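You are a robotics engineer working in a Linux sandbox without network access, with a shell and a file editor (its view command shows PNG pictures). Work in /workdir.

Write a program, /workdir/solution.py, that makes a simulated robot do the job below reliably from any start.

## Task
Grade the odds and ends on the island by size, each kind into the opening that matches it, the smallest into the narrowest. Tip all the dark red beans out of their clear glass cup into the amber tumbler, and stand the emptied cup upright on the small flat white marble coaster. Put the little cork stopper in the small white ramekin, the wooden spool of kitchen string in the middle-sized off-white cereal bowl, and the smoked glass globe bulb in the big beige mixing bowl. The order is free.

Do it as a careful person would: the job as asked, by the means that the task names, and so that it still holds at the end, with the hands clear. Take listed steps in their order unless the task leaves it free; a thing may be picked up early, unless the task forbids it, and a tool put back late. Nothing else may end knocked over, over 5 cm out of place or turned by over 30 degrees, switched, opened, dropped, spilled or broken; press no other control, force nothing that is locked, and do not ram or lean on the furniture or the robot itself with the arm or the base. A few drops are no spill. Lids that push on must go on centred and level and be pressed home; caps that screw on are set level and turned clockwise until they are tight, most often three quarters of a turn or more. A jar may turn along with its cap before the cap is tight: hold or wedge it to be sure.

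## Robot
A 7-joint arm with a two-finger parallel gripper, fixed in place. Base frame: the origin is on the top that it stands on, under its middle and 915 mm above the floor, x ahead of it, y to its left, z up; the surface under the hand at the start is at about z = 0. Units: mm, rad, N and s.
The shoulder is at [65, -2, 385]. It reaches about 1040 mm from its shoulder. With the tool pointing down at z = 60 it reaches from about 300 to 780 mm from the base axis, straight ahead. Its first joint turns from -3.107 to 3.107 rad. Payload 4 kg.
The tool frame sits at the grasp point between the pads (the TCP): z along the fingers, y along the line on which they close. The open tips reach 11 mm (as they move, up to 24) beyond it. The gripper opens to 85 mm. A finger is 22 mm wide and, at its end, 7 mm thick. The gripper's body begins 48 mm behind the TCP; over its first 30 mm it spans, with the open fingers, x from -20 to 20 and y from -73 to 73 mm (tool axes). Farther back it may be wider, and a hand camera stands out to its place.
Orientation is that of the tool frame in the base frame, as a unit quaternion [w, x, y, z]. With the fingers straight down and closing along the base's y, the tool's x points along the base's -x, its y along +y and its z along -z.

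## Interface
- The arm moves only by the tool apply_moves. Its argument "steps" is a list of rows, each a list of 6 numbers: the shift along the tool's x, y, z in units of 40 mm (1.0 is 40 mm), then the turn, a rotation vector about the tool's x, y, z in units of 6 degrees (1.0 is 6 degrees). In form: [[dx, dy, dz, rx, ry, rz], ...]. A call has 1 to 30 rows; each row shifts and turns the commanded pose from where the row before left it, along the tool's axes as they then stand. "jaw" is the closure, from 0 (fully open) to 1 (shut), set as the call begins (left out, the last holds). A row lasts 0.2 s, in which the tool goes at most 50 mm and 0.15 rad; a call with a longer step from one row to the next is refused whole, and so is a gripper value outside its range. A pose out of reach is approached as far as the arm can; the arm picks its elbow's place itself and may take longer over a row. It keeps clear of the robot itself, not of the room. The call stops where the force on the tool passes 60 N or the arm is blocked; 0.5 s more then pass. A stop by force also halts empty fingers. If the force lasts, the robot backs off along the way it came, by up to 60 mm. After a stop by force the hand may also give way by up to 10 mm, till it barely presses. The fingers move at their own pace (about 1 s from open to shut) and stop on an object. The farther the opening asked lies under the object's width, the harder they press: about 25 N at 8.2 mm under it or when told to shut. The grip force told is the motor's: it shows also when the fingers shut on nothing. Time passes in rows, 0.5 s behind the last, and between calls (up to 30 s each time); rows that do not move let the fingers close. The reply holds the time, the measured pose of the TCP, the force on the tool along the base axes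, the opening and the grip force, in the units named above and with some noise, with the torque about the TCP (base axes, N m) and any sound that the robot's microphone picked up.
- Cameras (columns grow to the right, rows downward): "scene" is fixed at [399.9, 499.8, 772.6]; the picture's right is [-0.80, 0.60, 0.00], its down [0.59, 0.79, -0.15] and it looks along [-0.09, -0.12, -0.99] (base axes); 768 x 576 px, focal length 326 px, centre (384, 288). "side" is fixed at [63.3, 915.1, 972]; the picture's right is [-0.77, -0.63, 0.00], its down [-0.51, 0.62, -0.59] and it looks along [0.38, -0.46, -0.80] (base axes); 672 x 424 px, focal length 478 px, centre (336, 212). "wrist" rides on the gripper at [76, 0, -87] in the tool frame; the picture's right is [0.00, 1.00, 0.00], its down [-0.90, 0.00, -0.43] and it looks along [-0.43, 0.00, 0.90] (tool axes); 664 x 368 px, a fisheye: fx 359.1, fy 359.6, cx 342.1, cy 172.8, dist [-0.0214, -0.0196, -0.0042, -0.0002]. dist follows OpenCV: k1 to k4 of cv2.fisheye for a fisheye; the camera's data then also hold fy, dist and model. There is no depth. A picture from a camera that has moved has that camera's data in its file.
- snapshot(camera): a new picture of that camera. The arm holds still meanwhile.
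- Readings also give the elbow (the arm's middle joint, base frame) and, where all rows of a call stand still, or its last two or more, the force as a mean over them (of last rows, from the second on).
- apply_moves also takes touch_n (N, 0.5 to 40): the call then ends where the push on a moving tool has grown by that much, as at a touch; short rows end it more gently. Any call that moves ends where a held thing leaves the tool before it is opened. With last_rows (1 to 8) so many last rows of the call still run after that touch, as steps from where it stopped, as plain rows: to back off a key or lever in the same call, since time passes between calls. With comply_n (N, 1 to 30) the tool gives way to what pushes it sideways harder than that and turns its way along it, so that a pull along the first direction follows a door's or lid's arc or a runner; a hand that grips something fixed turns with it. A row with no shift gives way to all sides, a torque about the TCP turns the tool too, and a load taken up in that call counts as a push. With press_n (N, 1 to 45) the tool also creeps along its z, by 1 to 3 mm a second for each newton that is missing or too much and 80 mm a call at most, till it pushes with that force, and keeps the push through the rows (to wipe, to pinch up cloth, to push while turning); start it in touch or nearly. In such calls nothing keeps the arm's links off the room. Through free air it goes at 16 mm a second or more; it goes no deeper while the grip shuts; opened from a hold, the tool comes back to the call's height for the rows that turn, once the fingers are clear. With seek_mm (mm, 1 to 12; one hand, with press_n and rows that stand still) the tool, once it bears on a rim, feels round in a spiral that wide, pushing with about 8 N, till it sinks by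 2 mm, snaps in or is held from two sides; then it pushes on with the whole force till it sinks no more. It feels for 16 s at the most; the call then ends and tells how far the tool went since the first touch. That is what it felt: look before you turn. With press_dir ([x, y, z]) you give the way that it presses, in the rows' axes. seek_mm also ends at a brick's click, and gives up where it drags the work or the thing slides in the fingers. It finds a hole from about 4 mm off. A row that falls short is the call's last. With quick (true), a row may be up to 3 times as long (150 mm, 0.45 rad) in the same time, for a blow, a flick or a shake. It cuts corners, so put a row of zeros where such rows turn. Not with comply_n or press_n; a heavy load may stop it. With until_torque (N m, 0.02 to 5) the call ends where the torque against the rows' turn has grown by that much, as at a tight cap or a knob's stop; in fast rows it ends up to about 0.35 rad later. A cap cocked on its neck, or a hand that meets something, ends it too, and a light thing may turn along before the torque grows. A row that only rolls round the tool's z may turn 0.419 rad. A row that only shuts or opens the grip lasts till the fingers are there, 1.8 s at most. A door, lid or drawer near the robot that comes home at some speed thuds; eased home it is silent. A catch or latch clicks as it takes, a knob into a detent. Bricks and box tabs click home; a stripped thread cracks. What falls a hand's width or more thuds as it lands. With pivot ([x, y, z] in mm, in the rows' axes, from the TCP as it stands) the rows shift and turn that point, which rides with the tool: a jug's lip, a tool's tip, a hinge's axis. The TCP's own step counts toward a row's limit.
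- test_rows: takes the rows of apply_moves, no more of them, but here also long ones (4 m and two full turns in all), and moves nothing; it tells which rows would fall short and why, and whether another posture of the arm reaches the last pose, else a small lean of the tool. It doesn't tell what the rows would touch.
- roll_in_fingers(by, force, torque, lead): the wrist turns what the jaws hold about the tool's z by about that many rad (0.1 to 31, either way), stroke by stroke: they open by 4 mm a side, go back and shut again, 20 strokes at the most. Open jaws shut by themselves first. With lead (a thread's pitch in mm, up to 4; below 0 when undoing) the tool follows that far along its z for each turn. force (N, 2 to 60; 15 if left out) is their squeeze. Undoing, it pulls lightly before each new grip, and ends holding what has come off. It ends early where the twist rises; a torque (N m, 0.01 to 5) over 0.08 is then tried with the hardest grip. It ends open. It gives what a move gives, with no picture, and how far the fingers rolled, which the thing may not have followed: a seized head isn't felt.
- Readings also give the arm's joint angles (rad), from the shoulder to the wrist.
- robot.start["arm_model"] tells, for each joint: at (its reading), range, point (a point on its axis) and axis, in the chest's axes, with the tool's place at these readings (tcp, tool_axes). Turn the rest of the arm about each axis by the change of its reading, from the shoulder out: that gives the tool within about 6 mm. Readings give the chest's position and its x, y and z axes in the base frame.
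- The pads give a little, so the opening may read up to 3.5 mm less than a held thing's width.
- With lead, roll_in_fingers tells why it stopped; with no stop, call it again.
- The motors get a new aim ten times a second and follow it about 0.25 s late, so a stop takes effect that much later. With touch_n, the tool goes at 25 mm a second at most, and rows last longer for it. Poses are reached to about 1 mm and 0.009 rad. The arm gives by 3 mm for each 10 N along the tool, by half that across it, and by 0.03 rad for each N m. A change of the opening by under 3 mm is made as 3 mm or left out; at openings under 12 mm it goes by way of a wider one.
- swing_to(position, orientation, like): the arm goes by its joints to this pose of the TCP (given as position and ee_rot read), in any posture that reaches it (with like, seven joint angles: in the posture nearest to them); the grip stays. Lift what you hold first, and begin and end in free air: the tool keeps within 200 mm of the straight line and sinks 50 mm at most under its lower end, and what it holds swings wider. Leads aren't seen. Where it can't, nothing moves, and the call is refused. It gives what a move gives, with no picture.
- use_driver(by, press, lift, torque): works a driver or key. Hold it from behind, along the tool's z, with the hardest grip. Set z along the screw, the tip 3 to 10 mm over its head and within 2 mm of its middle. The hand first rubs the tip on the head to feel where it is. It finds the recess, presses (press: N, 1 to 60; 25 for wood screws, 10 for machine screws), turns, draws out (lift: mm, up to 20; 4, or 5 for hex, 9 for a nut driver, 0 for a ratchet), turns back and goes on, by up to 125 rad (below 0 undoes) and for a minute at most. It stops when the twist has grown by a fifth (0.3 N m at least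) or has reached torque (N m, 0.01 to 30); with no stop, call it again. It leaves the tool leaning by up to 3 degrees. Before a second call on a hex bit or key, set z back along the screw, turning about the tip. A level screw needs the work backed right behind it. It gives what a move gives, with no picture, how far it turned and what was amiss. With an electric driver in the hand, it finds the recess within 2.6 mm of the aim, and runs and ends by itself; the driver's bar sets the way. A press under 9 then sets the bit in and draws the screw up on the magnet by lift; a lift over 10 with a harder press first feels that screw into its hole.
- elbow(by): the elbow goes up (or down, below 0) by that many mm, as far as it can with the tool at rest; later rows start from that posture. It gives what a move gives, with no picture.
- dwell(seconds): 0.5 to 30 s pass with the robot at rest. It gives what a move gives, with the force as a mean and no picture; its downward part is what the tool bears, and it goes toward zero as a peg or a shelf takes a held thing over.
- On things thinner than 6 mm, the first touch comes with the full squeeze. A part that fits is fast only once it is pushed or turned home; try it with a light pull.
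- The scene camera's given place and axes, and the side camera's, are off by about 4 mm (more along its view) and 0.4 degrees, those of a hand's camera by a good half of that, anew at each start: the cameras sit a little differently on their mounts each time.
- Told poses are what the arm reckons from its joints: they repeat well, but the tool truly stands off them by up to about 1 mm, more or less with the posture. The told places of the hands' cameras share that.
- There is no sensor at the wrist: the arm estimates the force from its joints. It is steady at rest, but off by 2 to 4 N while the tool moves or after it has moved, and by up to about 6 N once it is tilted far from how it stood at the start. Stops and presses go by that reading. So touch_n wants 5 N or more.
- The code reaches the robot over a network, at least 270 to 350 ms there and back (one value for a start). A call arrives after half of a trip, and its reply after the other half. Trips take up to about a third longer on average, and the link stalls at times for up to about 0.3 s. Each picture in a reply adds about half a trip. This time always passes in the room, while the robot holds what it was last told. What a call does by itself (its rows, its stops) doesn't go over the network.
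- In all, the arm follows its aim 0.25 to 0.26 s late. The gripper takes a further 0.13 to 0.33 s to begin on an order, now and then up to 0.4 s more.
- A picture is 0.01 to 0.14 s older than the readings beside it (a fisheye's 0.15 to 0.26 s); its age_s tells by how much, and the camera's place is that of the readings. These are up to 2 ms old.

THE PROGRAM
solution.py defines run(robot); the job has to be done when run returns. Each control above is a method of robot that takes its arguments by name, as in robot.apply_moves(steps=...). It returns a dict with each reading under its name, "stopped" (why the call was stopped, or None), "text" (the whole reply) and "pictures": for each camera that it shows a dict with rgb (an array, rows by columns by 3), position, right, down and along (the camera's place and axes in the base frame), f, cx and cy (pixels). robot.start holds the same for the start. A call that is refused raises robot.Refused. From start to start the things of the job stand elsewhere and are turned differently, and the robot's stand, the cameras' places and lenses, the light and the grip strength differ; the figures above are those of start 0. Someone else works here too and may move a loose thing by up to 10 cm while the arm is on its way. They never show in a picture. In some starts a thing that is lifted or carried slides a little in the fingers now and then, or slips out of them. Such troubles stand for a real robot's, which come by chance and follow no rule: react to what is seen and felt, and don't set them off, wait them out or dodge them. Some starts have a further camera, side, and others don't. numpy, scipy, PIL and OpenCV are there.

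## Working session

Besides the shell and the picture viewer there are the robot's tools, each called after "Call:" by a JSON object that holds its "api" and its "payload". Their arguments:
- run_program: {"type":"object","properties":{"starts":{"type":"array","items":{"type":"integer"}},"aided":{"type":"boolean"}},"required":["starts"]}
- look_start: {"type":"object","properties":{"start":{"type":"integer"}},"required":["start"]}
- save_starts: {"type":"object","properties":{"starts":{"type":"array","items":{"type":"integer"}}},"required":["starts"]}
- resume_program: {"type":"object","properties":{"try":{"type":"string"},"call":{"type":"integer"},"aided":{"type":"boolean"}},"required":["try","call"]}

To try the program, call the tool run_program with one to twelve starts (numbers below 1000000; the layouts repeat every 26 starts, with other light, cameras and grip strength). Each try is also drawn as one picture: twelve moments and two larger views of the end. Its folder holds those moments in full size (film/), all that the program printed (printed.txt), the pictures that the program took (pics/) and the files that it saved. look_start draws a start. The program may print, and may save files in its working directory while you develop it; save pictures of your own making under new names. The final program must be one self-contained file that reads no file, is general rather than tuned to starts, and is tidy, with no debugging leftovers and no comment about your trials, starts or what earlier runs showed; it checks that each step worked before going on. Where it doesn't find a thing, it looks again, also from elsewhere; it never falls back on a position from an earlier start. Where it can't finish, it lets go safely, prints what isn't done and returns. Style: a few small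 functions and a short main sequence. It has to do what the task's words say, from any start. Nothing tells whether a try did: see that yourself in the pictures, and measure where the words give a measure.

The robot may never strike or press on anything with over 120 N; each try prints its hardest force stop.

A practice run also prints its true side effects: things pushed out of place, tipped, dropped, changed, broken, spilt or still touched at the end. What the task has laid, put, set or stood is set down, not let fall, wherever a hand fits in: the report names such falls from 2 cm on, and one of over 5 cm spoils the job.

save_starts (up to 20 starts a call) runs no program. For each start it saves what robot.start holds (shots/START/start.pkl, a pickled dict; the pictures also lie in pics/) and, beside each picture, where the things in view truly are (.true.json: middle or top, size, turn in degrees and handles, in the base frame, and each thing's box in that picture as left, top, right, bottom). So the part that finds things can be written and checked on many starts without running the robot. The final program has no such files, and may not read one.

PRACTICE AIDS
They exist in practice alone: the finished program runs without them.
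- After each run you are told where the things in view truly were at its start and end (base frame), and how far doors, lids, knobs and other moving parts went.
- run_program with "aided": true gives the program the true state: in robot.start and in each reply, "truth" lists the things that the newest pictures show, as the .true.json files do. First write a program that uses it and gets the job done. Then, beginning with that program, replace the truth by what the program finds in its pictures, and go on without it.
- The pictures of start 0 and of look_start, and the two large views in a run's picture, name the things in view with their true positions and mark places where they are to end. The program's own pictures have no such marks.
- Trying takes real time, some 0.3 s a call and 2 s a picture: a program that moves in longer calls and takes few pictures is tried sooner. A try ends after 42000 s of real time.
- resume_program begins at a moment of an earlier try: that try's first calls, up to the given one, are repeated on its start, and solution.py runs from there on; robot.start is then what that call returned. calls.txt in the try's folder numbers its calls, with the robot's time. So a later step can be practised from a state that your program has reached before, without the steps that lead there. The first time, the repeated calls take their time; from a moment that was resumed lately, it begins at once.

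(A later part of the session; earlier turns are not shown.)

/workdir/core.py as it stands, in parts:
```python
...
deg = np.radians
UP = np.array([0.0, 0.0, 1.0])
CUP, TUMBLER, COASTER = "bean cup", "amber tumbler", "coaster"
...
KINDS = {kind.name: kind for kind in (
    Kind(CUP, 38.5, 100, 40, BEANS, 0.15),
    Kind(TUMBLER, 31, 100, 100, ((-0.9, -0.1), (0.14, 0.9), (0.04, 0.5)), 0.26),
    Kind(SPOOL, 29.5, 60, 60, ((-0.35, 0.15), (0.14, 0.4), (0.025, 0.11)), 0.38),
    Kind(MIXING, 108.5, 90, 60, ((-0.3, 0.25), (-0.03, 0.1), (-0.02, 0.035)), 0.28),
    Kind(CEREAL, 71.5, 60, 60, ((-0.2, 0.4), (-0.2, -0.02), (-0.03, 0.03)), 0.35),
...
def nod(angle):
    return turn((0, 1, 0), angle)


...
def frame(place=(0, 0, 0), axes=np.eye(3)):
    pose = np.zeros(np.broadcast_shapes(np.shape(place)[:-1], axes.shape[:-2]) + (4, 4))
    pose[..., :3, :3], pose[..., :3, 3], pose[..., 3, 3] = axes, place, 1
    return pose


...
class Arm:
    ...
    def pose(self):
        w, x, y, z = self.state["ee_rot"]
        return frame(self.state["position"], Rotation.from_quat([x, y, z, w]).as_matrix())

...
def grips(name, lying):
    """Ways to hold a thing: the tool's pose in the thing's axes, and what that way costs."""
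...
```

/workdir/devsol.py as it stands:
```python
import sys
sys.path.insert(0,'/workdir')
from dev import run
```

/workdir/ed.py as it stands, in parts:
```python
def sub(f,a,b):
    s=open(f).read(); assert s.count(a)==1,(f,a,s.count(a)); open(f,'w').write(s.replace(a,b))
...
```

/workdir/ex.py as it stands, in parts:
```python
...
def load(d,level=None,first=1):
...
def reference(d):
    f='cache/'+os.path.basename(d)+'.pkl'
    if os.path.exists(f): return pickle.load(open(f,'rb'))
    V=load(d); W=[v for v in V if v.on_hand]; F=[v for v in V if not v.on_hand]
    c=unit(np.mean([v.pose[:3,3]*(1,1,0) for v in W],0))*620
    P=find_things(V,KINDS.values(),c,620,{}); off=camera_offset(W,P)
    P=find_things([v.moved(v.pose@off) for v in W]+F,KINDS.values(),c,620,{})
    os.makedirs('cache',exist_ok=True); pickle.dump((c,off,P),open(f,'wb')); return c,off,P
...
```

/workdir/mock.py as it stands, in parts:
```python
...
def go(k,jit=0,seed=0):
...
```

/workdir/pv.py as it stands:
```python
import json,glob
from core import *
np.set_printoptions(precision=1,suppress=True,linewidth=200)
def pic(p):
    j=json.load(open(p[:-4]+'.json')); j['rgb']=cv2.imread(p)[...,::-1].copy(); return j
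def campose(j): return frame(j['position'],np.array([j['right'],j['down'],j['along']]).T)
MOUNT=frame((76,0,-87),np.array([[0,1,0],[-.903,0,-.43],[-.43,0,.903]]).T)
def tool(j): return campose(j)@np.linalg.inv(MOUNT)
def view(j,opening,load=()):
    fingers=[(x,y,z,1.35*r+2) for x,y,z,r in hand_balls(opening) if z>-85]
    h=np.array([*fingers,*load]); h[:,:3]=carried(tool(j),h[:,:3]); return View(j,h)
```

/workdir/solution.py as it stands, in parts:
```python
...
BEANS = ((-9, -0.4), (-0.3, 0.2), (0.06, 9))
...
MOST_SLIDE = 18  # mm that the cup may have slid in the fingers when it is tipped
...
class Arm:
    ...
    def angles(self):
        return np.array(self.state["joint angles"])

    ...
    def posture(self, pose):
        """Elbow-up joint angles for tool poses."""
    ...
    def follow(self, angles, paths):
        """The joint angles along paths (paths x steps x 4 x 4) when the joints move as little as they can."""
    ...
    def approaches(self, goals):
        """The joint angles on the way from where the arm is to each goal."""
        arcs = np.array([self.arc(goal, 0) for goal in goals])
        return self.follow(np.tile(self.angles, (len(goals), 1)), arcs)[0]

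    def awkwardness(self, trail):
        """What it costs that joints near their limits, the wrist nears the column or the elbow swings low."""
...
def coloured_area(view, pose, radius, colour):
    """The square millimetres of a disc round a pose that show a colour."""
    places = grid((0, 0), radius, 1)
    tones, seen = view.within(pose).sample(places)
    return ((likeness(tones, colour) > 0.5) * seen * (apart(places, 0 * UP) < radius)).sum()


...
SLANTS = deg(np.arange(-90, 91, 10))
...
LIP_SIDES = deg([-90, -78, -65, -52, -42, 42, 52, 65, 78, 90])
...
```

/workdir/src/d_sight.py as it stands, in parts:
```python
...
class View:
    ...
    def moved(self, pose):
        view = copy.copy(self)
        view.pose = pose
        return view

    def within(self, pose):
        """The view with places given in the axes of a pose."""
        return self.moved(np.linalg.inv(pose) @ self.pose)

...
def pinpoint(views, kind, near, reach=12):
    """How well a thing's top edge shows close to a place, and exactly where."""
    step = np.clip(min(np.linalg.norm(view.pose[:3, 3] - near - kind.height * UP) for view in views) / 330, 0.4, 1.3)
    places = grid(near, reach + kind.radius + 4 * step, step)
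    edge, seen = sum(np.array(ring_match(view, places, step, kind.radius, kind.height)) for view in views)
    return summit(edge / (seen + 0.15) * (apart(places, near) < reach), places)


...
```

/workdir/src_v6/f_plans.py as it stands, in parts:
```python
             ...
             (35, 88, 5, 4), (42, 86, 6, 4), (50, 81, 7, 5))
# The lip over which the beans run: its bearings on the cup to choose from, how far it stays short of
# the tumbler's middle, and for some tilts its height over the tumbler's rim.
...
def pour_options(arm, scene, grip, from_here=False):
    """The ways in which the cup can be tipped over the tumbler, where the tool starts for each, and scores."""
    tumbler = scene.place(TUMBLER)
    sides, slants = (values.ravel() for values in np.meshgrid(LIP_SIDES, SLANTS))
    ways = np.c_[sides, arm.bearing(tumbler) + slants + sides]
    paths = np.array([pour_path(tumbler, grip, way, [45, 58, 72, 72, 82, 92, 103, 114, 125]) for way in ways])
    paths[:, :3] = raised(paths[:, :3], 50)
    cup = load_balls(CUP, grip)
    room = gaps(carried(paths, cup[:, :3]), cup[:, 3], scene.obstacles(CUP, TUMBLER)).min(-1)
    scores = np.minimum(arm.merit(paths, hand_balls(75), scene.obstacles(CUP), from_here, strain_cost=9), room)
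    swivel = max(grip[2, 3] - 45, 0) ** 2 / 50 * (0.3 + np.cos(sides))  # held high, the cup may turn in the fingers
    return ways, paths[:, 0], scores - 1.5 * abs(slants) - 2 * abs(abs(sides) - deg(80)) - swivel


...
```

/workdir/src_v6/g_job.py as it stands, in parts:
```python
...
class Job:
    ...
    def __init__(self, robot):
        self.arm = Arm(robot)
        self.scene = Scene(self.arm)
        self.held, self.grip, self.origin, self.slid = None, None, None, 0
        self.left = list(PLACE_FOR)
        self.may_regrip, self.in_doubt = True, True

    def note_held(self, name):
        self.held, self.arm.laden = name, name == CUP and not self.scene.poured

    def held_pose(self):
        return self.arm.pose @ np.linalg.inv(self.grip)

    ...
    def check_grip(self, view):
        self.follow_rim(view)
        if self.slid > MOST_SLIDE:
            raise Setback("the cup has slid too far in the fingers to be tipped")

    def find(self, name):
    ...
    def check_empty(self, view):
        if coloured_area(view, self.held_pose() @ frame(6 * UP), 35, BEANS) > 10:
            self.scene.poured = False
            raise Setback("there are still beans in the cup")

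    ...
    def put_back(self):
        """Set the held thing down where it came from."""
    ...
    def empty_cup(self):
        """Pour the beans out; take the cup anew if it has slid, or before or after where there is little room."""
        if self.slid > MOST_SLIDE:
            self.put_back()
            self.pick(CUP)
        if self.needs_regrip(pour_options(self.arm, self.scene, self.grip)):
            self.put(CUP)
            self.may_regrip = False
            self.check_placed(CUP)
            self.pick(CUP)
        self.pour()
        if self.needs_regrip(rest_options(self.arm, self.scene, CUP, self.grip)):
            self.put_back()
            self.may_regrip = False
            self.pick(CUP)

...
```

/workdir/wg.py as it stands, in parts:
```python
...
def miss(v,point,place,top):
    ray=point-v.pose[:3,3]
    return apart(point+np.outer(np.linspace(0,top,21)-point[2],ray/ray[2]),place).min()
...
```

View /workdir/v/a.png

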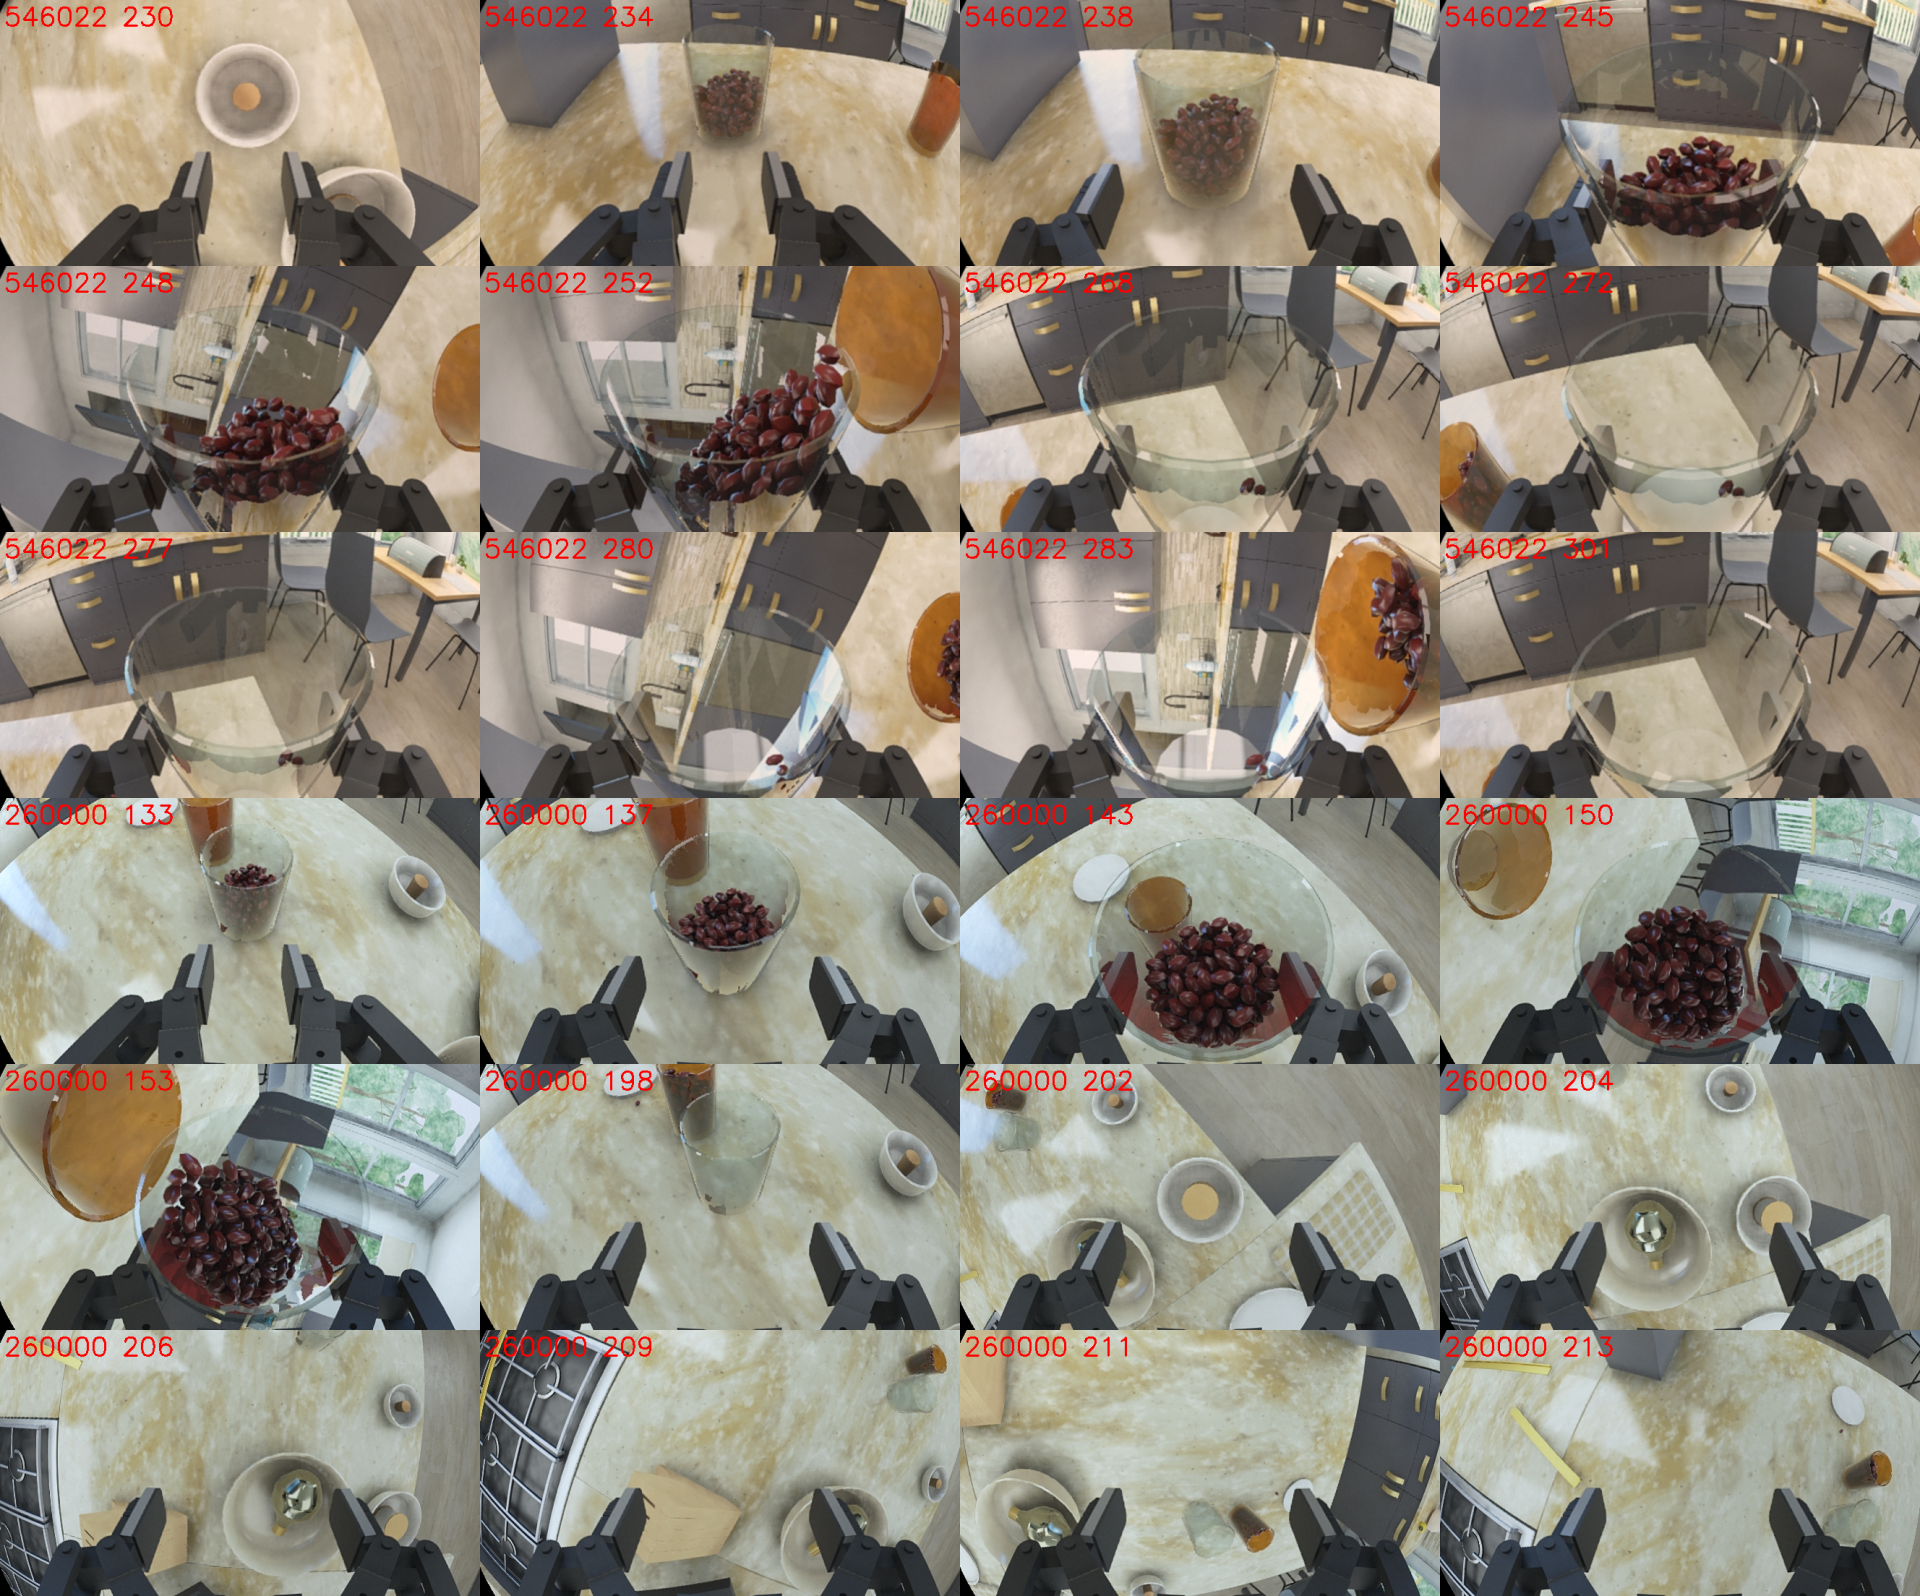

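```bash
cd /workdir && sed -n 40,200p dev.py; cat mock.py | head -80; ls *.py | tr '\n' ' '; python - <<'E'
from ex import *
for d in sorted(glob.glob('runs/04[69]_start*')+glob.glob('runs/03[78]_start*'),key=lambda d:int(d.split('start')[1])%26):
    ps=sorted(glob.glob(d+'/pics/*wrist.png'),key=num); T=[tool(json.load(open(p[:-4]+'.json'))) for p in ps]
    i=next(i for i,t in enumerate(T) if i>25 and abs(t[2,1])>0.5 and t[2,3]<270 and abs(T[i+1][2,1])>0.5)
    print(int(d.split('start')[1])%26,d[14:],'pitch',round(np.degrees(np.arcsin(-T[i-1][2,2]))),'z',round(T[i-1][2,3]-130),'side',round(np.degrees(np.arcsin(abs(T[i+1][2,1])))),end=' | ')
E
```

```text
        f=getattr(cls,name)
        def g(self,*a,**k):
            r=f(self,*a,**k); after(self,r,*a,**k); return r
        setattr(cls,name,g)
    def err(sc,n):
        p=true_place(spy,n); return '' if p is None or n not in sc.poses else round(float(apart(p,sc.place(n))))
    wrap(Job,'__init__',lambda j,r,*a: setattr(spy,'job',j))
    wrap(Scene,'survey',lambda sc,r,*a: print('survey',spy.n,{n[:4]:err(sc,n) for n in sc.poses},len(sc.clutter),sc.mount[:3,3]))
    wrap(Scene,'look_round',lambda sc,r,n,*a: print(' round',spy.n,n,err(sc,n)))
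    wrap(Scene,'confirm',lambda sc,r,n,*a,**k: print(' ok',spy.n,n,err(sc,n)))
    wrap(Arm,'jaws',lambda a,r,o: print(' jaws',spy.n,o,a.opening))
    wrap(Job,'pick',lambda j,r,n: print('picked',spy.n,n,j.arm.opening,'pitch',round(np.degrees(np.arcsin(-min(1,(j.origin@j.grip)[2,2])*.99999))),j.arm.angles))
    wrap(Job,'pour',lambda j,r: print('poured',spy.n,j.arm.angles))
    wrap(Job,'check_placed',lambda j,r,n: print('placed',spy.n,n,spy.last['t'],spy.T.get(n,{}).get('tilt'),round(float(apart(true_place(spy,n),true_place(spy,PLACE_FOR[n])))) if n in spy.T else ''))
    f0=core.cup_slip
    def rs(*a): r=f0(*a); print(' rim',spy.n,r[:3,3],round(np.degrees(r[0,2]))); return r
    core.cup_slip=rs
    f1=core.coloured_area
    def ca(*a): r=f1(*a); print(' area',spy.n,round(r)); return r
    core.coloured_area=ca
    wrap(Job,'set_down',lambda j,r,goal: print(' touch',spy.n,(j.arm.pose-goal)[:3,3],j.arm.opening))
    f3=Arm.merit
    def me(a,paths,*x,**k):
        r=f3(a,paths,*x,**k); who=traceback.extract_stack()[-2].name
        if who in('travel','best_from_here') and r.max()<5: print('  low',who,spy.n,round(r.max(),1))
        return r
    Arm.merit=me
    def sent(a,r,poses,*x,**k):
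        e=(a.pose-np.reshape(poses,(-1,4,4))[-1])[:3,3]
        if not r and np.linalg.norm(e)>5: print('  off',spy.n,traceback.extract_stack()[-4].name,e,a.angles)
    wrap(Arm,'send',sent)
    W=[(0,0)]; f4=core.pour_path
    def ppath(t,g,way,*a,**k): W[0]=way; return f4(t,g,way,*a,**k)
    core.pour_path=ppath; dw=spy.dwell
    def dwell(**k):
        r=dw(**k); j=spy.job
        if j.held==CUP and CUP in spy.T: W.append((yaw(-W[0][1])@(spy.T[CUP]['centre']-(j.arm.pose@np.linalg.inv(j.grip)@frame(50*UP))[:3,3]-(spy.T[TUMBLER]['centre']-j.scene.place(TUMBLER)-50*UP))).round())
        return r
    spy.dwell=dwell
    if hook: hook(spy)
    try:
        core.run(spy); j=spy.job; a=j.arm
        print('elbow',round(min(m[2]['elbow'][2] for m in spy.moves)),[l for m in spy.moves for l in m[2]['text'].split('\n') if 'leant' in l or 'out of reach' in l and m[1]!='elbow'][:2])
        if TUMBLER in j.scene.poses:
            p=j.scene.place(TUMBLER); above=frame(p+80*UP,aim(a.bearing(p),deg(np.interp(apart(p,a.foot),(450,950),(75,40))))); vs=[]
            for aside in(-150,150,0):
                with contextlib.suppress(Setback): a.reach(above@frame((55,aside,-190)),j.scene.obstacles()); vs.append(j.scene.look())
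            places=grid(p,260,1.5); share=colour_share(vs,places+4*UP,BEANS)*(apart(places,p)>33)
            for v in vs: share=share*(apart(places+(v.pose[:3,3]-places)*100/v.pose[2,3],p)>34)
            k,lab,st,cen=cv2.connectedComponentsWithStats(np.uint8(share>.45))
            print('STRAYS',[(*(yaw(-W[0][1])@(places[lab==i].mean(0)-p))[:2].round().astype(int).tolist(),int(st[i,4]*2.25)) for i in range(1,k) if st[i,4]>8],'side',round(np.degrees(W[0][0])),*W[1:])
            if getattr(hook,'tour',0): j.scene.tour(j.scene.middle_bearing([]),0); j.scene.fixed_views()
    except Exception: traceback.print_exc(file=sys.stdout); print('CRASH',file=sys.stderr)
    finally:
        print('end',spy.last['t'],round(time.time()-t0))
        for _,c,r in spy.shots:
            p=r['pictures'][c]; r['pictures']={c:{**p,'rgb':cv2.imencode('.jpg',p['rgb'][...,::-1],[1,97])[1]}}
        pickle.dump(spy.moves,open('moves.pkl','wb'))
        pickle.dump(spy.shots,open('shots.pkl','wb'))

def drop(spy):
    f=Job.carry; done=set()
    def c(j,goal):
        if j.held in(SPOOL,CORK) and j.held not in done:
            done.add(j.held); a=j.arm; P=a.pose
            a.glide(a.drawn_in(frame(P[:3,3]-20*UP,aim(a.bearing(P[:3,3])+np.random.uniform(-.6,.6),deg(35)))),30); a.jaws(85); a.jaws(0); j.check_hold()
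        f(j,goal)
    Job.carry=c
from dv import *
import traceback
def truth(s):
    T={}
    for f in glob.glob(f'shots/{s}/pics/*.true.json'):
        for t in json.load(open(f))['things']: T[t['name']]=t
    return T
class Fake:
    class Refused(Exception): pass
    def __init__(s,k):
        s.start=pickle.load(open(f'shots/{k}/start.pkl','rb')); s.m=Arm(s); s.q=s.m.angles; s.op=85; s.job=None; s.floor=None
        s.start={**s.start,**s.read()}; s.minz=1e9; s.maxj3=0; s.minslack=9; s.n=0; s.rows=0; s.sw=0; s.el=0; s.st=0
    def read(s,stopped=None):
        P,pl,_=s.m.chain(s.q); x,y,z,w=Rotation.from_matrix(P[:3,:3]).as_quat()
        return {'position':P[:3,3].tolist(),'ee_rot':[w,x,y,z],'joint angles':s.q.tolist(),'opening':s.op,'stopped':stopped,'elbow':pl[3]}
    def to(s,P):
        for _ in range(3):
            q=s.m.follow(s.q[None],P[None,None])[0][0,0]; s.q=np.clip(q,*s.m.limits.T)
            if np.allclose(q,s.q): break
        s.st=max(s.st,s.m.strain(s.q)*(s.op==74 and s.name==CUP and s.job.arm.laden))
        s.minz=min(s.minz,s.m.chain(s.q)[1][3,2]); s.maxj3=max(s.maxj3,abs(s.q[2])); s.minslack=min(s.minslack,(s.m.limits[:,1]-abs(s.q)).min())
    def apply_moves(s,steps,jaw=None,touch_n=None):
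        P=s.m.chain(s.q)[0]; s.n+=1; s.rows+=len(steps)
        if jaw is not None: s.op=max(85*(1-jaw),{CUP:74,SPOOL:57,CORK:24,BULB:64}[s.name] if jaw==1 else 0)
        for r in np.array(steps):
            P=P@frame(40*r[:3],turn(r[3:],deg(6))); s.to(P)
        return s.read('touch' if touch_n==5 else None)
    def elbow(s,by):
        P,pl,_=s.m.chain(s.q); z0=pl[3,2]; s.el+=by<0
        for _ in range(60):
            pose,pl,li=s.m.chain(s.q); J=np.concatenate([np.cross(li,pose[:3,3]-pl)/300,li],-1).T; n=np.linalg.svd(J)[2][-1]
            z=np.array([s.m.chain(s.q+k*.05*n)[1][3,2] for k in(-1,0,1)]); k=np.argmax(z*by)-1
            if k==0 or (abs(s.q+k*.05*n)>s.m.limits[:,1]).any() or abs(z[1]-z0)>abs(by): break
            s.q=s.q+k*.05*n; s.to(P)
        return s.read()
    def swing_to(s,position,orientation,like):
        w,x,y,z=orientation; s.q=np.array(like); s.sw+=1
        for _ in range(3): s.to(frame(position,Rotation.from_quat([x,y,z,w]).as_matrix()))
        return s.read()
    def dwell(s,seconds): return s.read()
def go(k,jit=0,seed=0):
    T=truth(k); W=from_truth(T.values(),{}); R=Fake(k); out=[]; rng=np.random.default_rng(seed)
    if len(W.keys()&KINDS.keys())<9: return print(k,'incomplete',KINDS.keys()-W.keys())
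    rng=np.random.default_rng(seed*100+k)
    for n in rng.permutation(list(KINDS))[:jit]:
        for _ in range(30):
            p=W[n][:3,3]+rng.uniform(40,100)*heading(rng.uniform(0,6.28))
            if all(apart(p,W[o][:3,3])>KINDS[n].radius+(KINDS[o].radius if o in KINDS else 110)+15+50*(BULB in(n,o)) for o in W if o!=n): W[n][:3,3]=p; out.append('*'+n[:4]); break
    cl=[]
    if 'block' in W:
        t=T['slotted wooden block']; W.pop('block')
        cl=[(*(np.array(t['centre'])+d*heading(deg(t['yaw'])))[:2],0,70,190) for d in(-50,0,50)]
    def survey(sc,names,needed): sc.tour(np.median([sc.arm.bearing(p[:3,3]) for p in W.values()]),0); sc.poses.update({n:W[n].copy() for n in names}); sc.clutter=cl
    Scene.survey=survey; Scene.look=lambda *a:0; Scene.confirm=lambda *a,**k:0; Scene.watch_glasses=lambda *a:0; Scene.fixed_views=lambda s:[]; Scene.settle=lambda *a:0
    core.find_things=lambda v,names,near,*a:{names[0].name:near}
    Job.follow_rim=Job.check_empty=lambda *a:0
    def cp(j,n):
        if n==CUP: j.scene.poses[CUP]=frame(j.scene.place(COASTER)+8*UP)
    Job.check_placed=cp
    def st(j,n): R.name=n; R.job=j; out.append(n[:4]); SEE(j,n)
    Job.see_to=st
    def me(a,paths,*x,**k):
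        r=MERIT(a,paths,*x,**k); who=traceback.extract_stack()[-2].name
        if who=='travel' and r.max()<5: out.append(f'lowtravel{r.max():.0f}')
        return r
    Arm.merit=me
    def cb(j,options):
        def o(**k): r=options(**k); out.append(f'{r[2].max():.0f}'); return r
        r=CB(j,o); out.append('|'); return r
    Job.carry_to_best=cb
    def pp(a,sc,n,*x):
        g,goal=PP(a,sc,n,*x); out.append(f'p{pick_options(a,sc,n,g)[1].max():.0f}@{np.degrees(np.arcsin(min(1,-goal[2,2]))):.0f}'); return g,goal
    core.plan_pick=pp
    t=time.time(); core.run(R)
    print(k,' '.join(out),f'z{R.minz:.0f} j3 {R.maxj3:.2f} slack {R.minslack:.2f} sw{R.sw} el{R.el} st{R.st:.1f} rows{R.rows} {time.time()-t:.0f}s',flush=True)
SEE,MERIT,CB,PP=Job.see_to,Arm.merit,Job.carry_to_best,core.plan_pick
if __name__=='__main__':
    for k in eval(sys.argv[1]): go(k,*map(int,sys.argv[2:]))
aided_full.py bu.py build.py bulbtest.py core.py data.py dev.py devsol.py dv.py e1.py e10.py e11.py e12.py e13.py e14.py e15.py e16.py e17.py e18.py e19.py e2.py e20.py e21.py e22.py e23.py e24.py e25.py e26.py e27.py e28.py e29.py e3.py e30.py e31.py e32.py e33.py e34.py e35.py e36.py e37.py e38.py e4.py e40.py e41.py e42.py e43.py e44.py e5.py e6.py e7.py e8.py e9.py ed.py ends.py ev1.py ex.py ex2.py ex3.py ex4.py ex5.py ex6.py ex7.py ex8.py ex9.py expo.py fl.py glare.py kin.py last.py lg.py m17.py mock.py mont.py motion.py mv.py ov.py plans.py pourplan.py pv.py px.py rim2.py rimdata.py sh.py sight.py sl.py sl2.py solution.py solution_v4.py solution_v5.py solution_v6.py st.py stray.py summ.py sv.py t1.py t2.py t3.py t4.py t5.py tr.py wg.py wg2.py wg3.py 0 260000 pitch 35 z 54 side 65 | 0 1014 pitch 35 z 55 side 52 | 1 1015 pitch 20 z 44 side 52 | 2 845808 pitch 30 z 47 side 42 | 2 286002 pitch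 30 z 47 side 42 | 2 1016 pitch 30 z 47 side 42 | 3 1017 pitch 30 z 48 side 65 | 4 312004 pitch 30 z 46 side 42 | 4 1018 pitch 30 z 48 side 42 | 5 1019 pitch 20 z 43 side 65 | 6 338006 pitch 30 z 47 side 42 | 6 835074 pitch 30 z 48 side 42 | 6 1020 pitch 30 z 47 side 42 | 7 380257 pitch 30 z 47 side 42 | 7 1021 pitch 30 z 48 side 42 | 8 364008 pitch 30 z 48 side 65 | 8 1022 pitch 30 z 48 side 65 | 9 613349 pitch 30 z 48 side 42 | 9 1023 pitch 30 z 47 side 42 | 10 390010 pitch 30 z 48 side 64 | 10 1024 pitch 30 z 48 side 42 | 11 1025 pitch 30 z 48 side 52 | 12 416012 pitch 15 z 44 side 86 | 12 1026 pitch 15 z 45 side 86 | 13 1027 pitch 30 z 48 side 42 | 14 442014 pitch 25 z 48 side 77 | 14 167532 pitch 30 z 48 side 42 | 14 1028 pitch 20 z 43 side 77 | 15 724713 pitch 30 z 46 side 65 | 15 623079 pitch 30 z 47 side 52 | 15 1029 pitch 30 z 46 side 64 | 16 468016 pitch 30 z 48 side 42 | 16 1030 pitch 30 z 47 side 65 | 17 1031 pitch 20 z 45 side 77 | 18 494018 pitch 20 z 44 side 78 | 18 502988 pitch 30 z 47 side 64 | 18 491626 pitch 30 z 47 side 65 | 18 1032 pitch 30 z 48 side 65 | 19 1033 pitch 30 z 47 side 42 | 20 734442 pitch 40 z 64 side 51 | 20 956170 pitch 40 z 65 side 52 | 20 520020 pitch 40 z 65 side 52 | 20 1034 pitch 40 z 64 side 52 | 21 1035 pitch 25 z 47 side 42 | 22 546022 pitch 15 z 44 side 86 | 22 1036 pitch 15 z 45 side 86 | 23 278899 pitch 25 z 47 side 77 | 23 1037 pitch 25 z 47 side 52 | 
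```

```bash
cd /workdir && cat > sw.py <<'E'
from ex import *
def prof(d,k,grip,off):
    j=pic(f'{d}/pics/{k:03d}_wrist.png'); v=view(j,74); v=v.moved(v.pose@off); cup=tool(j)@np.linalg.inv(grip); row=[]
    pads=frame(grip[2,3]*UP)
    for sw in SW:
        tilt=pads@frame(axes=nod(deg(sw)))@np.linalg.inv(pads)
        row.append(max(((*pinpoint([v.within(cup@tilt@frame(sl*UP))],KINDS[CUP],0*UP),sl) for sl in range(-30,15,2)),key=lambda f:f[0]))
    b=int(np.argmax([r[0] for r in row]))
    print(d[14:],k,' '.join(f'{100*r[0]:.0f}' for r in row),'best',SW[b],row[b][1][:2],row[b][2],flush=True)
SW=list(range(-44,9,4)); G=[g for g,_ in grips(CUP,False)]
print(SW)
T=[('runs/049_start520020',5,(200,204,207,224,228,241,261,292))] if sys.argv[1]=='0' else [('runs/049_start260000',4,(143,150,153)),('runs/049_start546022',0,(245,248,252,272)),('runs/046_start845808',3,(187,191,194,217))]
for d,g,ks in T:
    off=reference(d)[1]
    for k in ks: prof(d,k,G[g],off)
E
time (python sw.py 0 > A.txt & python sw.py 1 > B.txt; wait); cat A.txt B.txt
```

```text
[-44, -40, -36, -32, -28, -24, -20, -16, -12, -8, -4, 0, 4, 8]
520020 200 24 24 41 54 54 54 54 54 54 55 54 54 53 51 best -8 [ 2.7 -1.9] 2
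520020 204 41 41 49 50 50 50 50 51 51 51 51 51 49 42 best -4 [ 3.2 -2.6] -6
520020 207 38 39 40 40 40 40 39 39 39 39 38 37 35 34 best -24 [ 7.4 -2.5] -2
520020 224 40 49 58 59 59 59 58 57 58 58 59 60 59 58 best 0 [ 1.  -2.3] -4
520020 228 39 54 63 64 63 65 64 63 64 65 65 65 65 63 best -4 [ 1.1 -2.3] -4
520020 241 29 40 50 50 51 51 50 51 52 52 53 53 53 51 best -4 [ 1.1 -2.4] -4
520020 261 63 63 62 61 61 59 59 59 58 58 58 59 60 63 best -44 [10.8 -1.2] -10
520020 292 47 59 63 62 62 59 59 58 58 58 60 62 63 63 best 4 [-2.9 -1.2] 2
[-44, -40, -36, -32, -28, -24, -20, -16, -12, -8, -4, 0, 4, 8]
260000 143 17 29 26 25 34 47 51 53 53 53 54 53 51 42 best -4 [ 6.7 -3.1] 0
260000 150 28 26 28 26 25 29 34 35 37 41 39 45 36 31 best 0 [ 6.3 -2.2] 0
260000 153 25 33 32 30 30 32 38 39 38 42 41 46 40 34 best 0 [ 6.3 -2.2] 0
546022 245 33 33 29 28 29 28 29 30 31 35 37 44 32 30 best 0 [-1.3 -2. ] 0
546022 248 14 14 17 18 19 19 17 19 21 23 30 34 25 22 best 0 [ 0.  -3.3] 0
546022 252 14 14 15 15 17 16 17 21 21 23 28 32 24 22 best 0 [-3.8 -2.7] 2
546022 272 27 26 26 27 27 28 28 33 36 38 42 48 36 29 best 0 [-1.2 -2.5] -2
845808 187 24 26 34 42 43 40 41 42 45 49 53 56 50 38 best 0 [-0.  -1.1] 2
845808 191 22 27 31 43 41 40 40 41 43 45 48 49 40 31 best 0 [-0.2 -1. ] 2
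845808 194 27 26 29 39 40 39 39 41 41 44 48 51 43 34 best 0 [-0.  -0.9] 2
845808 217 26 23 24 29 33 35 36 38 41 41 41 40 35 32 best -4 [ 1.8 -1.4] 4
real	2m12.421s
user	3m33.860s
sys	0m2.831s
```

```bash
cd /workdir && cp solution.py solution_v7.py && cat > e45.py <<'E'
from ed import *
sub('src/f_plans.py','''    swivel = max(grip[2, 3] - 45, 0) ** 2 / 50 * (0.3 + np.cos(sides))  # held high, the cup may turn in the fingers
''','''    swivel = np.interp(grip[2, 3], *zip(*SWIVEL_COSTS)) * (0.5 + np.cos(sides))
''')
sub('src/f_plans.py','''# The lip over which''','''# Held high, the tipped cup may swivel between the pads: what that costs for some heights of the grip.
SWIVEL_COSTS = ((48, 0), (55, 4), (65, 20), (88, 28))
# The lip over which''')
sub('src/g_job.py','''        self.may_regrip, self.in_doubt = True, True
''','''        self.may_regrip, self.must_regrip, self.in_doubt = True, False, True
''')
sub('src/g_job.py','''        if self.slid > MOST_SLIDE:
            raise Setback''','''        if self.slid > MOST_SLIDE:
            self.must_regrip = True
            raise Setback''')
sub('src/g_job.py','''        if self.slid > MOST_SLIDE:
            self.put_back()''','''        if self.must_regrip:
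            self.put_back()''')
sub('src/g_job.py','''        self.held, self.arm.laden = name, name == CUP and not self.scene.poured
''','''        self.held, self.must_regrip = name, False
        self.arm.laden = name == CUP and not self.scene.poured
''')
sub('src/g_job.py','''        if coloured_area(view, self.held_pose() @ frame(6 * UP), 35, BEANS) > 10:
            self.scene.poured = False
''','''        beans = coloured_area(view, self.held_pose() @ frame(6 * UP), 35, BEANS)
        if beans > 10:
            self.scene.poured, self.must_regrip = False, beans > 500  # so many stay in a cup that has swivelled
''')
sub('src/g_job.py','take the cup anew if it has slid, or before','take the cup anew if it sits badly, or before')
E
python e45.py; python build.py; python - <<'E'
from ex import *
G=[g for g,_ in grips(CUP,False)]
for d,g,ks in [('runs/049_start520020',5,(228,261,292,323,354)),('runs/049_start546022',0,(272,305))]:
    off=reference(d)[1]
    for k in ks:
        j=pic(f'{d}/pics/{k:03d}_wrist.png'); v=view(j,74); v=v.moved(v.pose@off); cup=tool(j)@np.linalg.inv(G[g])
        print(k,coloured_area(v,cup@frame(6*UP),35,BEANS),coloured_area(v,cup@frame(100*UP),33,BEANS))
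E
python mock.py "range(0,26,2)" > A.txt 2>&1 & python mock.py "range(1,26,2)" > B.txt 2>&1; wait; cat A.txt B.txt | sort -n | sed 's/bulb.*bean/bean/'
```

```text
228 1628.0 804.0
261 833.0 877.0
292 741.0 1003.0
323 721.0 957.0
354 750.0 916.16406
272 82.0 1.0
305 0.0 3.0
                                                       ~~~^^^^^
                                                       ~~~^^^^^
                                ~~^^^^^^^^^^^^^^^^^^^^^^^^^^
                                ~~^^^^^^^^^^^^^^^^^^^^^^^^^^
                   ~~~~~~~~^^^
                   ~~~~~~~~^^^
    def st(j,n): R.name=n; R.job=j; out.append(n[:4]); SEE(j,n)
    def st(j,n): R.name=n; R.job=j; out.append(n[:4]); SEE(j,n)
    for k in eval(sys.argv[1]): go(k,*map(int,sys.argv[2:]))
    for k in eval(sys.argv[1]): go(k,*map(int,sys.argv[2:]))
    job.see_to(name)
    job.see_to(name)
    self.follow_rim(view, swivels=range(-12, 5, 4))
    self.follow_rim(view, swivels=range(-12, 5, 4))
    self.put(name)
    self.put(name)
    self.take_to_place(name)
    self.take_to_place(name)
    t=time.time(); core.run(R)
    t=time.time(); core.run(R)
    ~~~~~~~~^^^^^^
    ~~~~~~~~^^^^^^
    ~~~~~~~~~~^^^^^^
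    ~~~~~~~~~~^^^^^^
    ~~~~~~~~~~~~~~~^^^^^^^^^^^^^^^^^^^^^^^^^^^^^^^^
    ~~~~~~~~~~~~~~~^^^^^^^^^^^^^^^^^^^^^^^^^^^^^^^^
    ~~~~~~~~~~~~~~~~~~^^^^^^
    ~~~~~~~~~~~~~~~~~~^^^^^^
  File "/workdir/core.py", line 1178, in put
  File "/workdir/core.py", line 1178, in put
  File "/workdir/core.py", line 1260, in take_to_place
  File "/workdir/core.py", line 1260, in take_to_place
  File "/workdir/core.py", line 1267, in see_to
  File "/workdir/core.py", line 1267, in see_to
  File "/workdir/core.py", line 1283, in run
  File "/workdir/core.py", line 1283, in run
  File "/workdir/mock.py", line 60, in st
  File "/workdir/mock.py", line 60, in st
  File "/workdir/mock.py", line 74, in go
  File "/workdir/mock.py", line 74, in go
  File "/workdir/mock.py", line 78, in <module>
  File "/workdir/mock.py", line 78, in <module>
Traceback (most recent call last):
Traceback (most recent call last):
TypeError: go.<locals>.<lambda>() got an unexpected keyword argument 'swivels'
TypeError: go.<locals>.<lambda>() got an unexpected keyword argument 'swivels'
```

```bash
cd /workdir && sed -i 's/Job.follow_rim=Job.check_empty=lambda \*a:0/Job.follow_rim=Job.check_empty=lambda *a,**k:0/' mock.py; python mock.py "range(0,26,2)" > A.txt 2>&1 & python mock.py "range(1,26,2)" > B.txt 2>&1; wait; cat A.txt B.txt | sort -n | sed 's/bulb.*bean/bean/'
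```

```text
0 bean p21@35 8 8 | 4 4 | z359 j3 1.01 slack 0.40 sw1 el0 st0.0 rows769 5s
1 bean p20@30 15 15 | 21 21 | z401 j3 0.71 slack 0.31 sw1 el0 st0.5 rows805 5s
2 bean p20@30 14 14 | 10 lowtravel-7 20 | z272 j3 1.46 slack 0.00 sw1 el0 st0.0 rows797 5s
3 bean p19@30 15 15 | 21 21 | z420 j3 0.84 slack 0.24 sw1 el0 st0.0 rows845 5s
4 bean p21@30 16 16 | 22 22 | z388 j3 0.88 slack 0.36 sw1 el0 st0.0 rows804 5s
5 bean p15@20 12 12 | 17 17 | z390 j3 0.81 slack 0.28 sw1 el0 st0.0 rows795 5s
6 bean p21@30 16 16 | 21 21 | z385 j3 0.73 slack 0.16 sw1 el0 st0.0 rows822 5s
7 bean p21@30 16 16 | 22 22 | z398 j3 0.87 slack 0.27 sw1 el0 st0.0 rows820 5s
8 bean p16@20 12 12 | 17 17 | z396 j3 0.70 slack 0.21 sw1 el0 st0.0 rows813 4s
9 bean p20@30 15 15 | 15 15 | z351 j3 0.97 slack 0.39 sw1 el0 st0.0 rows785 4s
10 bean p20@30 15 15 | 21 22 | z429 j3 1.06 slack 0.36 sw1 el0 st0.0 rows764 4s
11 bean p20@30 14 15 | 21 21 | z413 j3 0.86 slack 0.20 sw1 el0 st0.0 rows806 4s
12 bean p10@15 8 8 | 12 12 | z304 j3 1.28 slack 0.18 sw1 el0 st0.3 rows824 4s
13 bean p21@30 15 15 | 22 22 | z432 j3 0.88 slack 0.19 sw1 el0 st0.0 rows785 4s
14 bean p18@25 -17 -17 | 21 21 | z407 j3 0.94 slack 0.06 sw1 el0 st0.0 rows804 4s
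15 bean p18@30 15 15 | 13 20 | z327 j3 0.86 slack 0.25 sw1 el0 st0.0 rows795 4s
16 bean p20@30 15 15 | 21 21 | z406 j3 0.76 slack 0.28 sw1 el0 st0.0 rows798 4s
17 bean p15@20 13 14 | 17 17 | z360 j3 0.76 slack 0.29 sw1 el0 st0.4 rows779 4s
18 bean p21@30 13 13 | 22 22 | z369 j3 0.99 slack 0.36 sw1 el0 st0.0 rows783 4s
19 bean p14@30 14 14 | 18 18 | z357 j3 1.25 slack 0.13 sw1 el0 st0.0 rows782 4s
20 bean p20@30 14 14 | p22@42 15 15 | z431 j3 0.98 slack 0.23 sw1 el0 st0.0 rows888 5s
21 bean p5@25 15 15 | 20 20 | z332 j3 0.85 slack 0.43 sw1 el0 st2.2 rows825 4s
22 bean p12@15 9 8 | 14 14 | z289 j3 0.91 slack 0.37 sw1 el0 st0.6 rows807 4s
23 bean p12@25 13 13 | 19 19 | z356 j3 1.04 slack 0.32 sw1 el0 st0.0 rows803 4s
24 bean p8@50 22 22 | p22@30 15 15 | 22 22 | z405 j3 0.75 slack 0.38 sw1 el0 st1.3 rows891 5s
25 bean p20@30 15 15 | 22 22 | z395 j3 0.86 slack 0.27 sw1 el0 st0.0 rows780 4s
```

```bash
cd /workdir && cp devsol.py solution.py && cat > m14.py <<'E'
import mock
from mock import *
M=mock.MERIT
def me(a,paths,balls,obs,from_here=False,strain_cost=0):
    r=M(a,paths,balls,obs,from_here,strain_cost); st=[f.name for f in traceback.extract_stack()]
    if 'pour_options' in st and 'plan_pick' not in st:
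        lead = a.approaches(paths[:, 0]) if from_here else a.posture(paths[:, :1]); trail,miss=a.follow(lead[:,-1],paths)
        print('here',from_here,a.angles.round(2))
        r0=M(a,paths,balls,obs,False,strain_cost)
        for i in [*np.argsort(-r)[:3],*np.argsort(-r0)[:3]]: print('  ',np.degrees(LIP_SIDES[i%10]).round(),np.degrees(SLANTS[i//10]).round(),r[i].round(),r0[i].round(),'awk',a.awkwardness(trail)[i].round(),a.awkwardness(lead)[i].round(),'miss',miss[i].round(),trail[i,0].round(2).tolist(),trail[i,-1].round(2).tolist())
    return r
mock.MERIT=me
go(14)
E
python m14.py
```

```text
here False [ 0.4  1.   0.1  1.8 -1.  -0.9  0.2]
   78.0 80.0 13.0 13.0 awk 0.0 0.0 miss 0.0 [-1.25, 0.99, -0.0, 1.75, 1.78, -1.17, 0.44] [-1.48, 1.46, -0.18, 1.93, 1.5, -1.49, 2.46]
   -52.0 30.0 10.0 10.0 awk 4.0 2.0 miss 0.0 [-1.18, 0.68, 0.0, 2.23, 1.79, -0.83, -1.2] [-1.07, 1.38, 0.1, 1.07, 2.3, -1.91, -2.85]
   -65.0 40.0 9.0 9.0 awk 4.0 0.0 miss 0.0 [-1.25, 0.81, -0.0, 2.14, 1.88, -1.01, -1.12] [-1.15, 1.41, 0.07, 1.2, 2.18, -1.88, -2.68]
   78.0 80.0 13.0 13.0 awk 0.0 0.0 miss 0.0 [-1.25, 0.99, -0.0, 1.75, 1.78, -1.17, 0.44] [-1.48, 1.46, -0.18, 1.93, 1.5, -1.49, 2.46]
   -52.0 30.0 10.0 10.0 awk 4.0 2.0 miss 0.0 [-1.18, 0.68, 0.0, 2.23, 1.79, -0.83, -1.2] [-1.07, 1.38, 0.1, 1.07, 2.3, -1.91, -2.85]
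   -65.0 40.0 9.0 9.0 awk 4.0 0.0 miss 0.0 [-1.25, 0.81, -0.0, 2.14, 1.88, -1.01, -1.12] [-1.15, 1.41, 0.07, 1.2, 2.18, -1.88, -2.68]
here True [ 0.4  1.   0.1  1.8 -1.  -0.9  0.2]
   -65.0 40.0 9.0 9.0 awk 3.0 3.0 miss 0.0 [-1.42, 0.82, -0.24, 2.14, 1.97, -0.85, -1.2] [-1.22, 1.41, -0.05, 1.2, 2.27, -1.81, -2.74]
   -52.0 30.0 8.0 10.0 awk 4.0 3.0 miss 0.0 [-1.59, 0.76, -0.58, 2.23, 2.02, -0.47, -1.4] [-1.16, 1.38, -0.11, 1.07, 2.45, -1.83, -2.95]
   -65.0 30.0 8.0 9.0 awk 2.0 4.0 miss 0.0 [-1.39, 0.8, -0.23, 2.28, 1.63, -0.8, -0.99] [-1.29, 1.36, -0.09, 1.39, 2.2, -1.65, -2.67]
   78.0 80.0 -112.0 13.0 awk 109.0 31.0 miss 0.0 [-0.63, 1.37, 1.11, 1.75, 1.18, -2.1, 0.36] [-0.64, 1.78, 0.85, 1.93, 0.47, -2.59, 1.72]
   -52.0 30.0 8.0 10.0 awk 4.0 3.0 miss 0.0 [-1.59, 0.76, -0.58, 2.23, 2.02, -0.47, -1.4] [-1.16, 1.38, -0.11, 1.07, 2.45, -1.83, -2.95]
   -65.0 40.0 9.0 9.0 awk 3.0 3.0 miss 0.0 [-1.42, 0.82, -0.24, 2.14, 1.97, -0.85, -1.2] [-1.22, 1.41, -0.05, 1.2, 2.27, -1.81, -2.74]
here True [-0.1  0.7  0.1  2.  -1.8 -0.6 -0.1]
   -52.0 30.0 1.0 10.0 awk 5.0 17.0 miss 0.0 [-1.63, 0.78, -0.63, 2.23, 2.06, -0.43, -1.44] [-1.17, 1.38, -0.12, 1.07, 2.46, -1.82, -2.95]
   -65.0 50.0 0.0 -4.0 awk 5.0 18.0 miss 0.0 [-1.49, 0.87, -0.35, 1.98, 2.3, -0.9, -1.4] [-1.18, 1.47, -0.1, 1.0, 2.38, -1.94, -2.83]
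   -65.0 40.0 0.0 9.0 awk 2.0 21.0 miss 0.0 [-1.47, 0.83, -0.32, 2.14, 2.01, -0.8, -1.23] [-1.24, 1.41, -0.09, 1.2, 2.29, -1.79, -2.76]
   78.0 80.0 -261.0 13.0 awk 119.0 102.0 miss 0.0 [-0.54, 1.76, 1.6, 1.75, 0.54, -2.51, -0.11] [-0.45, 2.04, 1.13, 1.93, -0.45, -2.6, 0.87]
   -52.0 30.0 1.0 10.0 awk 5.0 17.0 miss 0.0 [-1.63, 0.78, -0.63, 2.23, 2.06, -0.43, -1.44] [-1.17, 1.38, -0.12, 1.07, 2.46, -1.82, -2.95]
   -65.0 40.0 0.0 9.0 awk 2.0 21.0 miss 0.0 [-1.47, 0.83, -0.32, 2.14, 2.01, -0.8, -1.23] [-1.24, 1.41, -0.09, 1.2, 2.29, -1.79, -2.76]
14 bulb p21@71 16 16 | spoo p20@90 5 5 | cork p14@80 8 8 | bean p18@25 -17 -17 | 21 21 | z407 j3 0.94 slack 0.06 sw1 el0 st0.0 rows804 5s
```

Call:
{"api": "run_program", "payload": {"starts": [260000,520020], "aided": true}}

```text
start 260000: the program ran to its end; ended at 407 s after 189 calls; force stops 0; side effects: none; picture: runs/050_start260000/film.png
truly, at the start (base frame, mm): bean cup middle [564.0, 460.0, 50.0], turned 105.0 degrees; amber tumbler middle [653.0, 524.0, 50.0], turned 32.0 degrees; marble coaster middle [736.0, 665.0, 4.0], turned 172.0 degrees; cork stopper middle [692.0, 386.0, 17.0], turned 163.0 degrees; ramekin middle [642.0, 240.0, 20.0], turned -39.0 degrees; kitchen string spool middle [521.0, 313.0, 30.0], turned 18.0 degrees; cereal bowl middle [483.0, 61.0, 30.0], turned 140.0 degrees; smoked globe bulb middle [261.0, 648.0, 44.0], turned -32.0 degrees; mixing bowl middle [326.0, 230.0, 45.0], turned -117.0 degrees
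truly, at the end (base frame, mm): bean cup middle [738.0, 668.0, 58.0], turned 124.0 degrees; amber tumbler middle [653.0, 524.0, 50.0], turned 32.0 degrees; marble coaster middle [736.0, 665.0, 4.0], turned 172.0 degrees; cork stopper middle [641.0, 238.0, 24.0], turned 161.0 degrees; ramekin middle [642.0, 240.0, 20.0], turned -39.0 degrees; kitchen string spool middle [482.0, 60.0, 37.0], turned -9.0 degrees; cereal bowl middle [483.0, 61.0, 30.0], turned 140.0 degrees; smoked globe bulb middle [345.0, 233.0, 53.0], turned 31.0 degrees; mixing bowl middle [326.0, 230.0, 45.0], turned -117.0 degrees
truly, parts that move: baking cabinet right drawer slides from 0 (shut) to 460 (open) mm: 0 at the start, 0 to 0 on the way, 0 at the end

start 520020: the program ran to its end; ended at 442 s after 221 calls; force stops 0; side effects: none; picture: runs/050_start520020/film.png
truly, at the start (base frame, mm): bean cup middle [654.0, 470.0, 50.0], turned -77.0 degrees; amber tumbler middle [758.0, 384.0, 50.0], turned 140.0 degrees; marble coaster middle [825.0, 491.0, 4.0], turned 48.0 degrees; cork stopper middle [370.0, 491.0, 17.0], turned 84.0 degrees; ramekin middle [649.0, 135.0, 20.0], turned -54.0 degrees; kitchen string spool middle [558.0, 619.0, 30.0], turned 76.0 degrees; cereal bowl middle [496.0, 49.0, 30.0], turned 164.0 degrees; smoked globe bulb middle [322.0, 616.0, 44.0], turned -39.0 degrees; mixing bowl middle [341.0, 247.0, 45.0], turned 37.0 degrees
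truly, at the end (base frame, mm): bean cup middle [825.0, 490.0, 58.0], turned -106.0 degrees; amber tumbler middle [758.0, 384.0, 50.0], turned 140.0 degrees; marble coaster middle [825.0, 491.0, 4.0], turned 48.0 degrees; cork stopper middle [647.0, 135.0, 24.0], turned 39.0 degrees; ramekin middle [649.0, 135.0, 20.0], turned -54.0 degrees; kitchen string spool middle [495.0, 49.0, 37.0], turned -21.0 degrees; cereal bowl middle [496.0, 49.0, 30.0], turned 164.0 degrees; smoked globe bulb middle [356.0, 244.0, 51.0], turned 44.0 degrees; mixing bowl middle [341.0, 247.0, 45.0], turned 37.0 degrees
```

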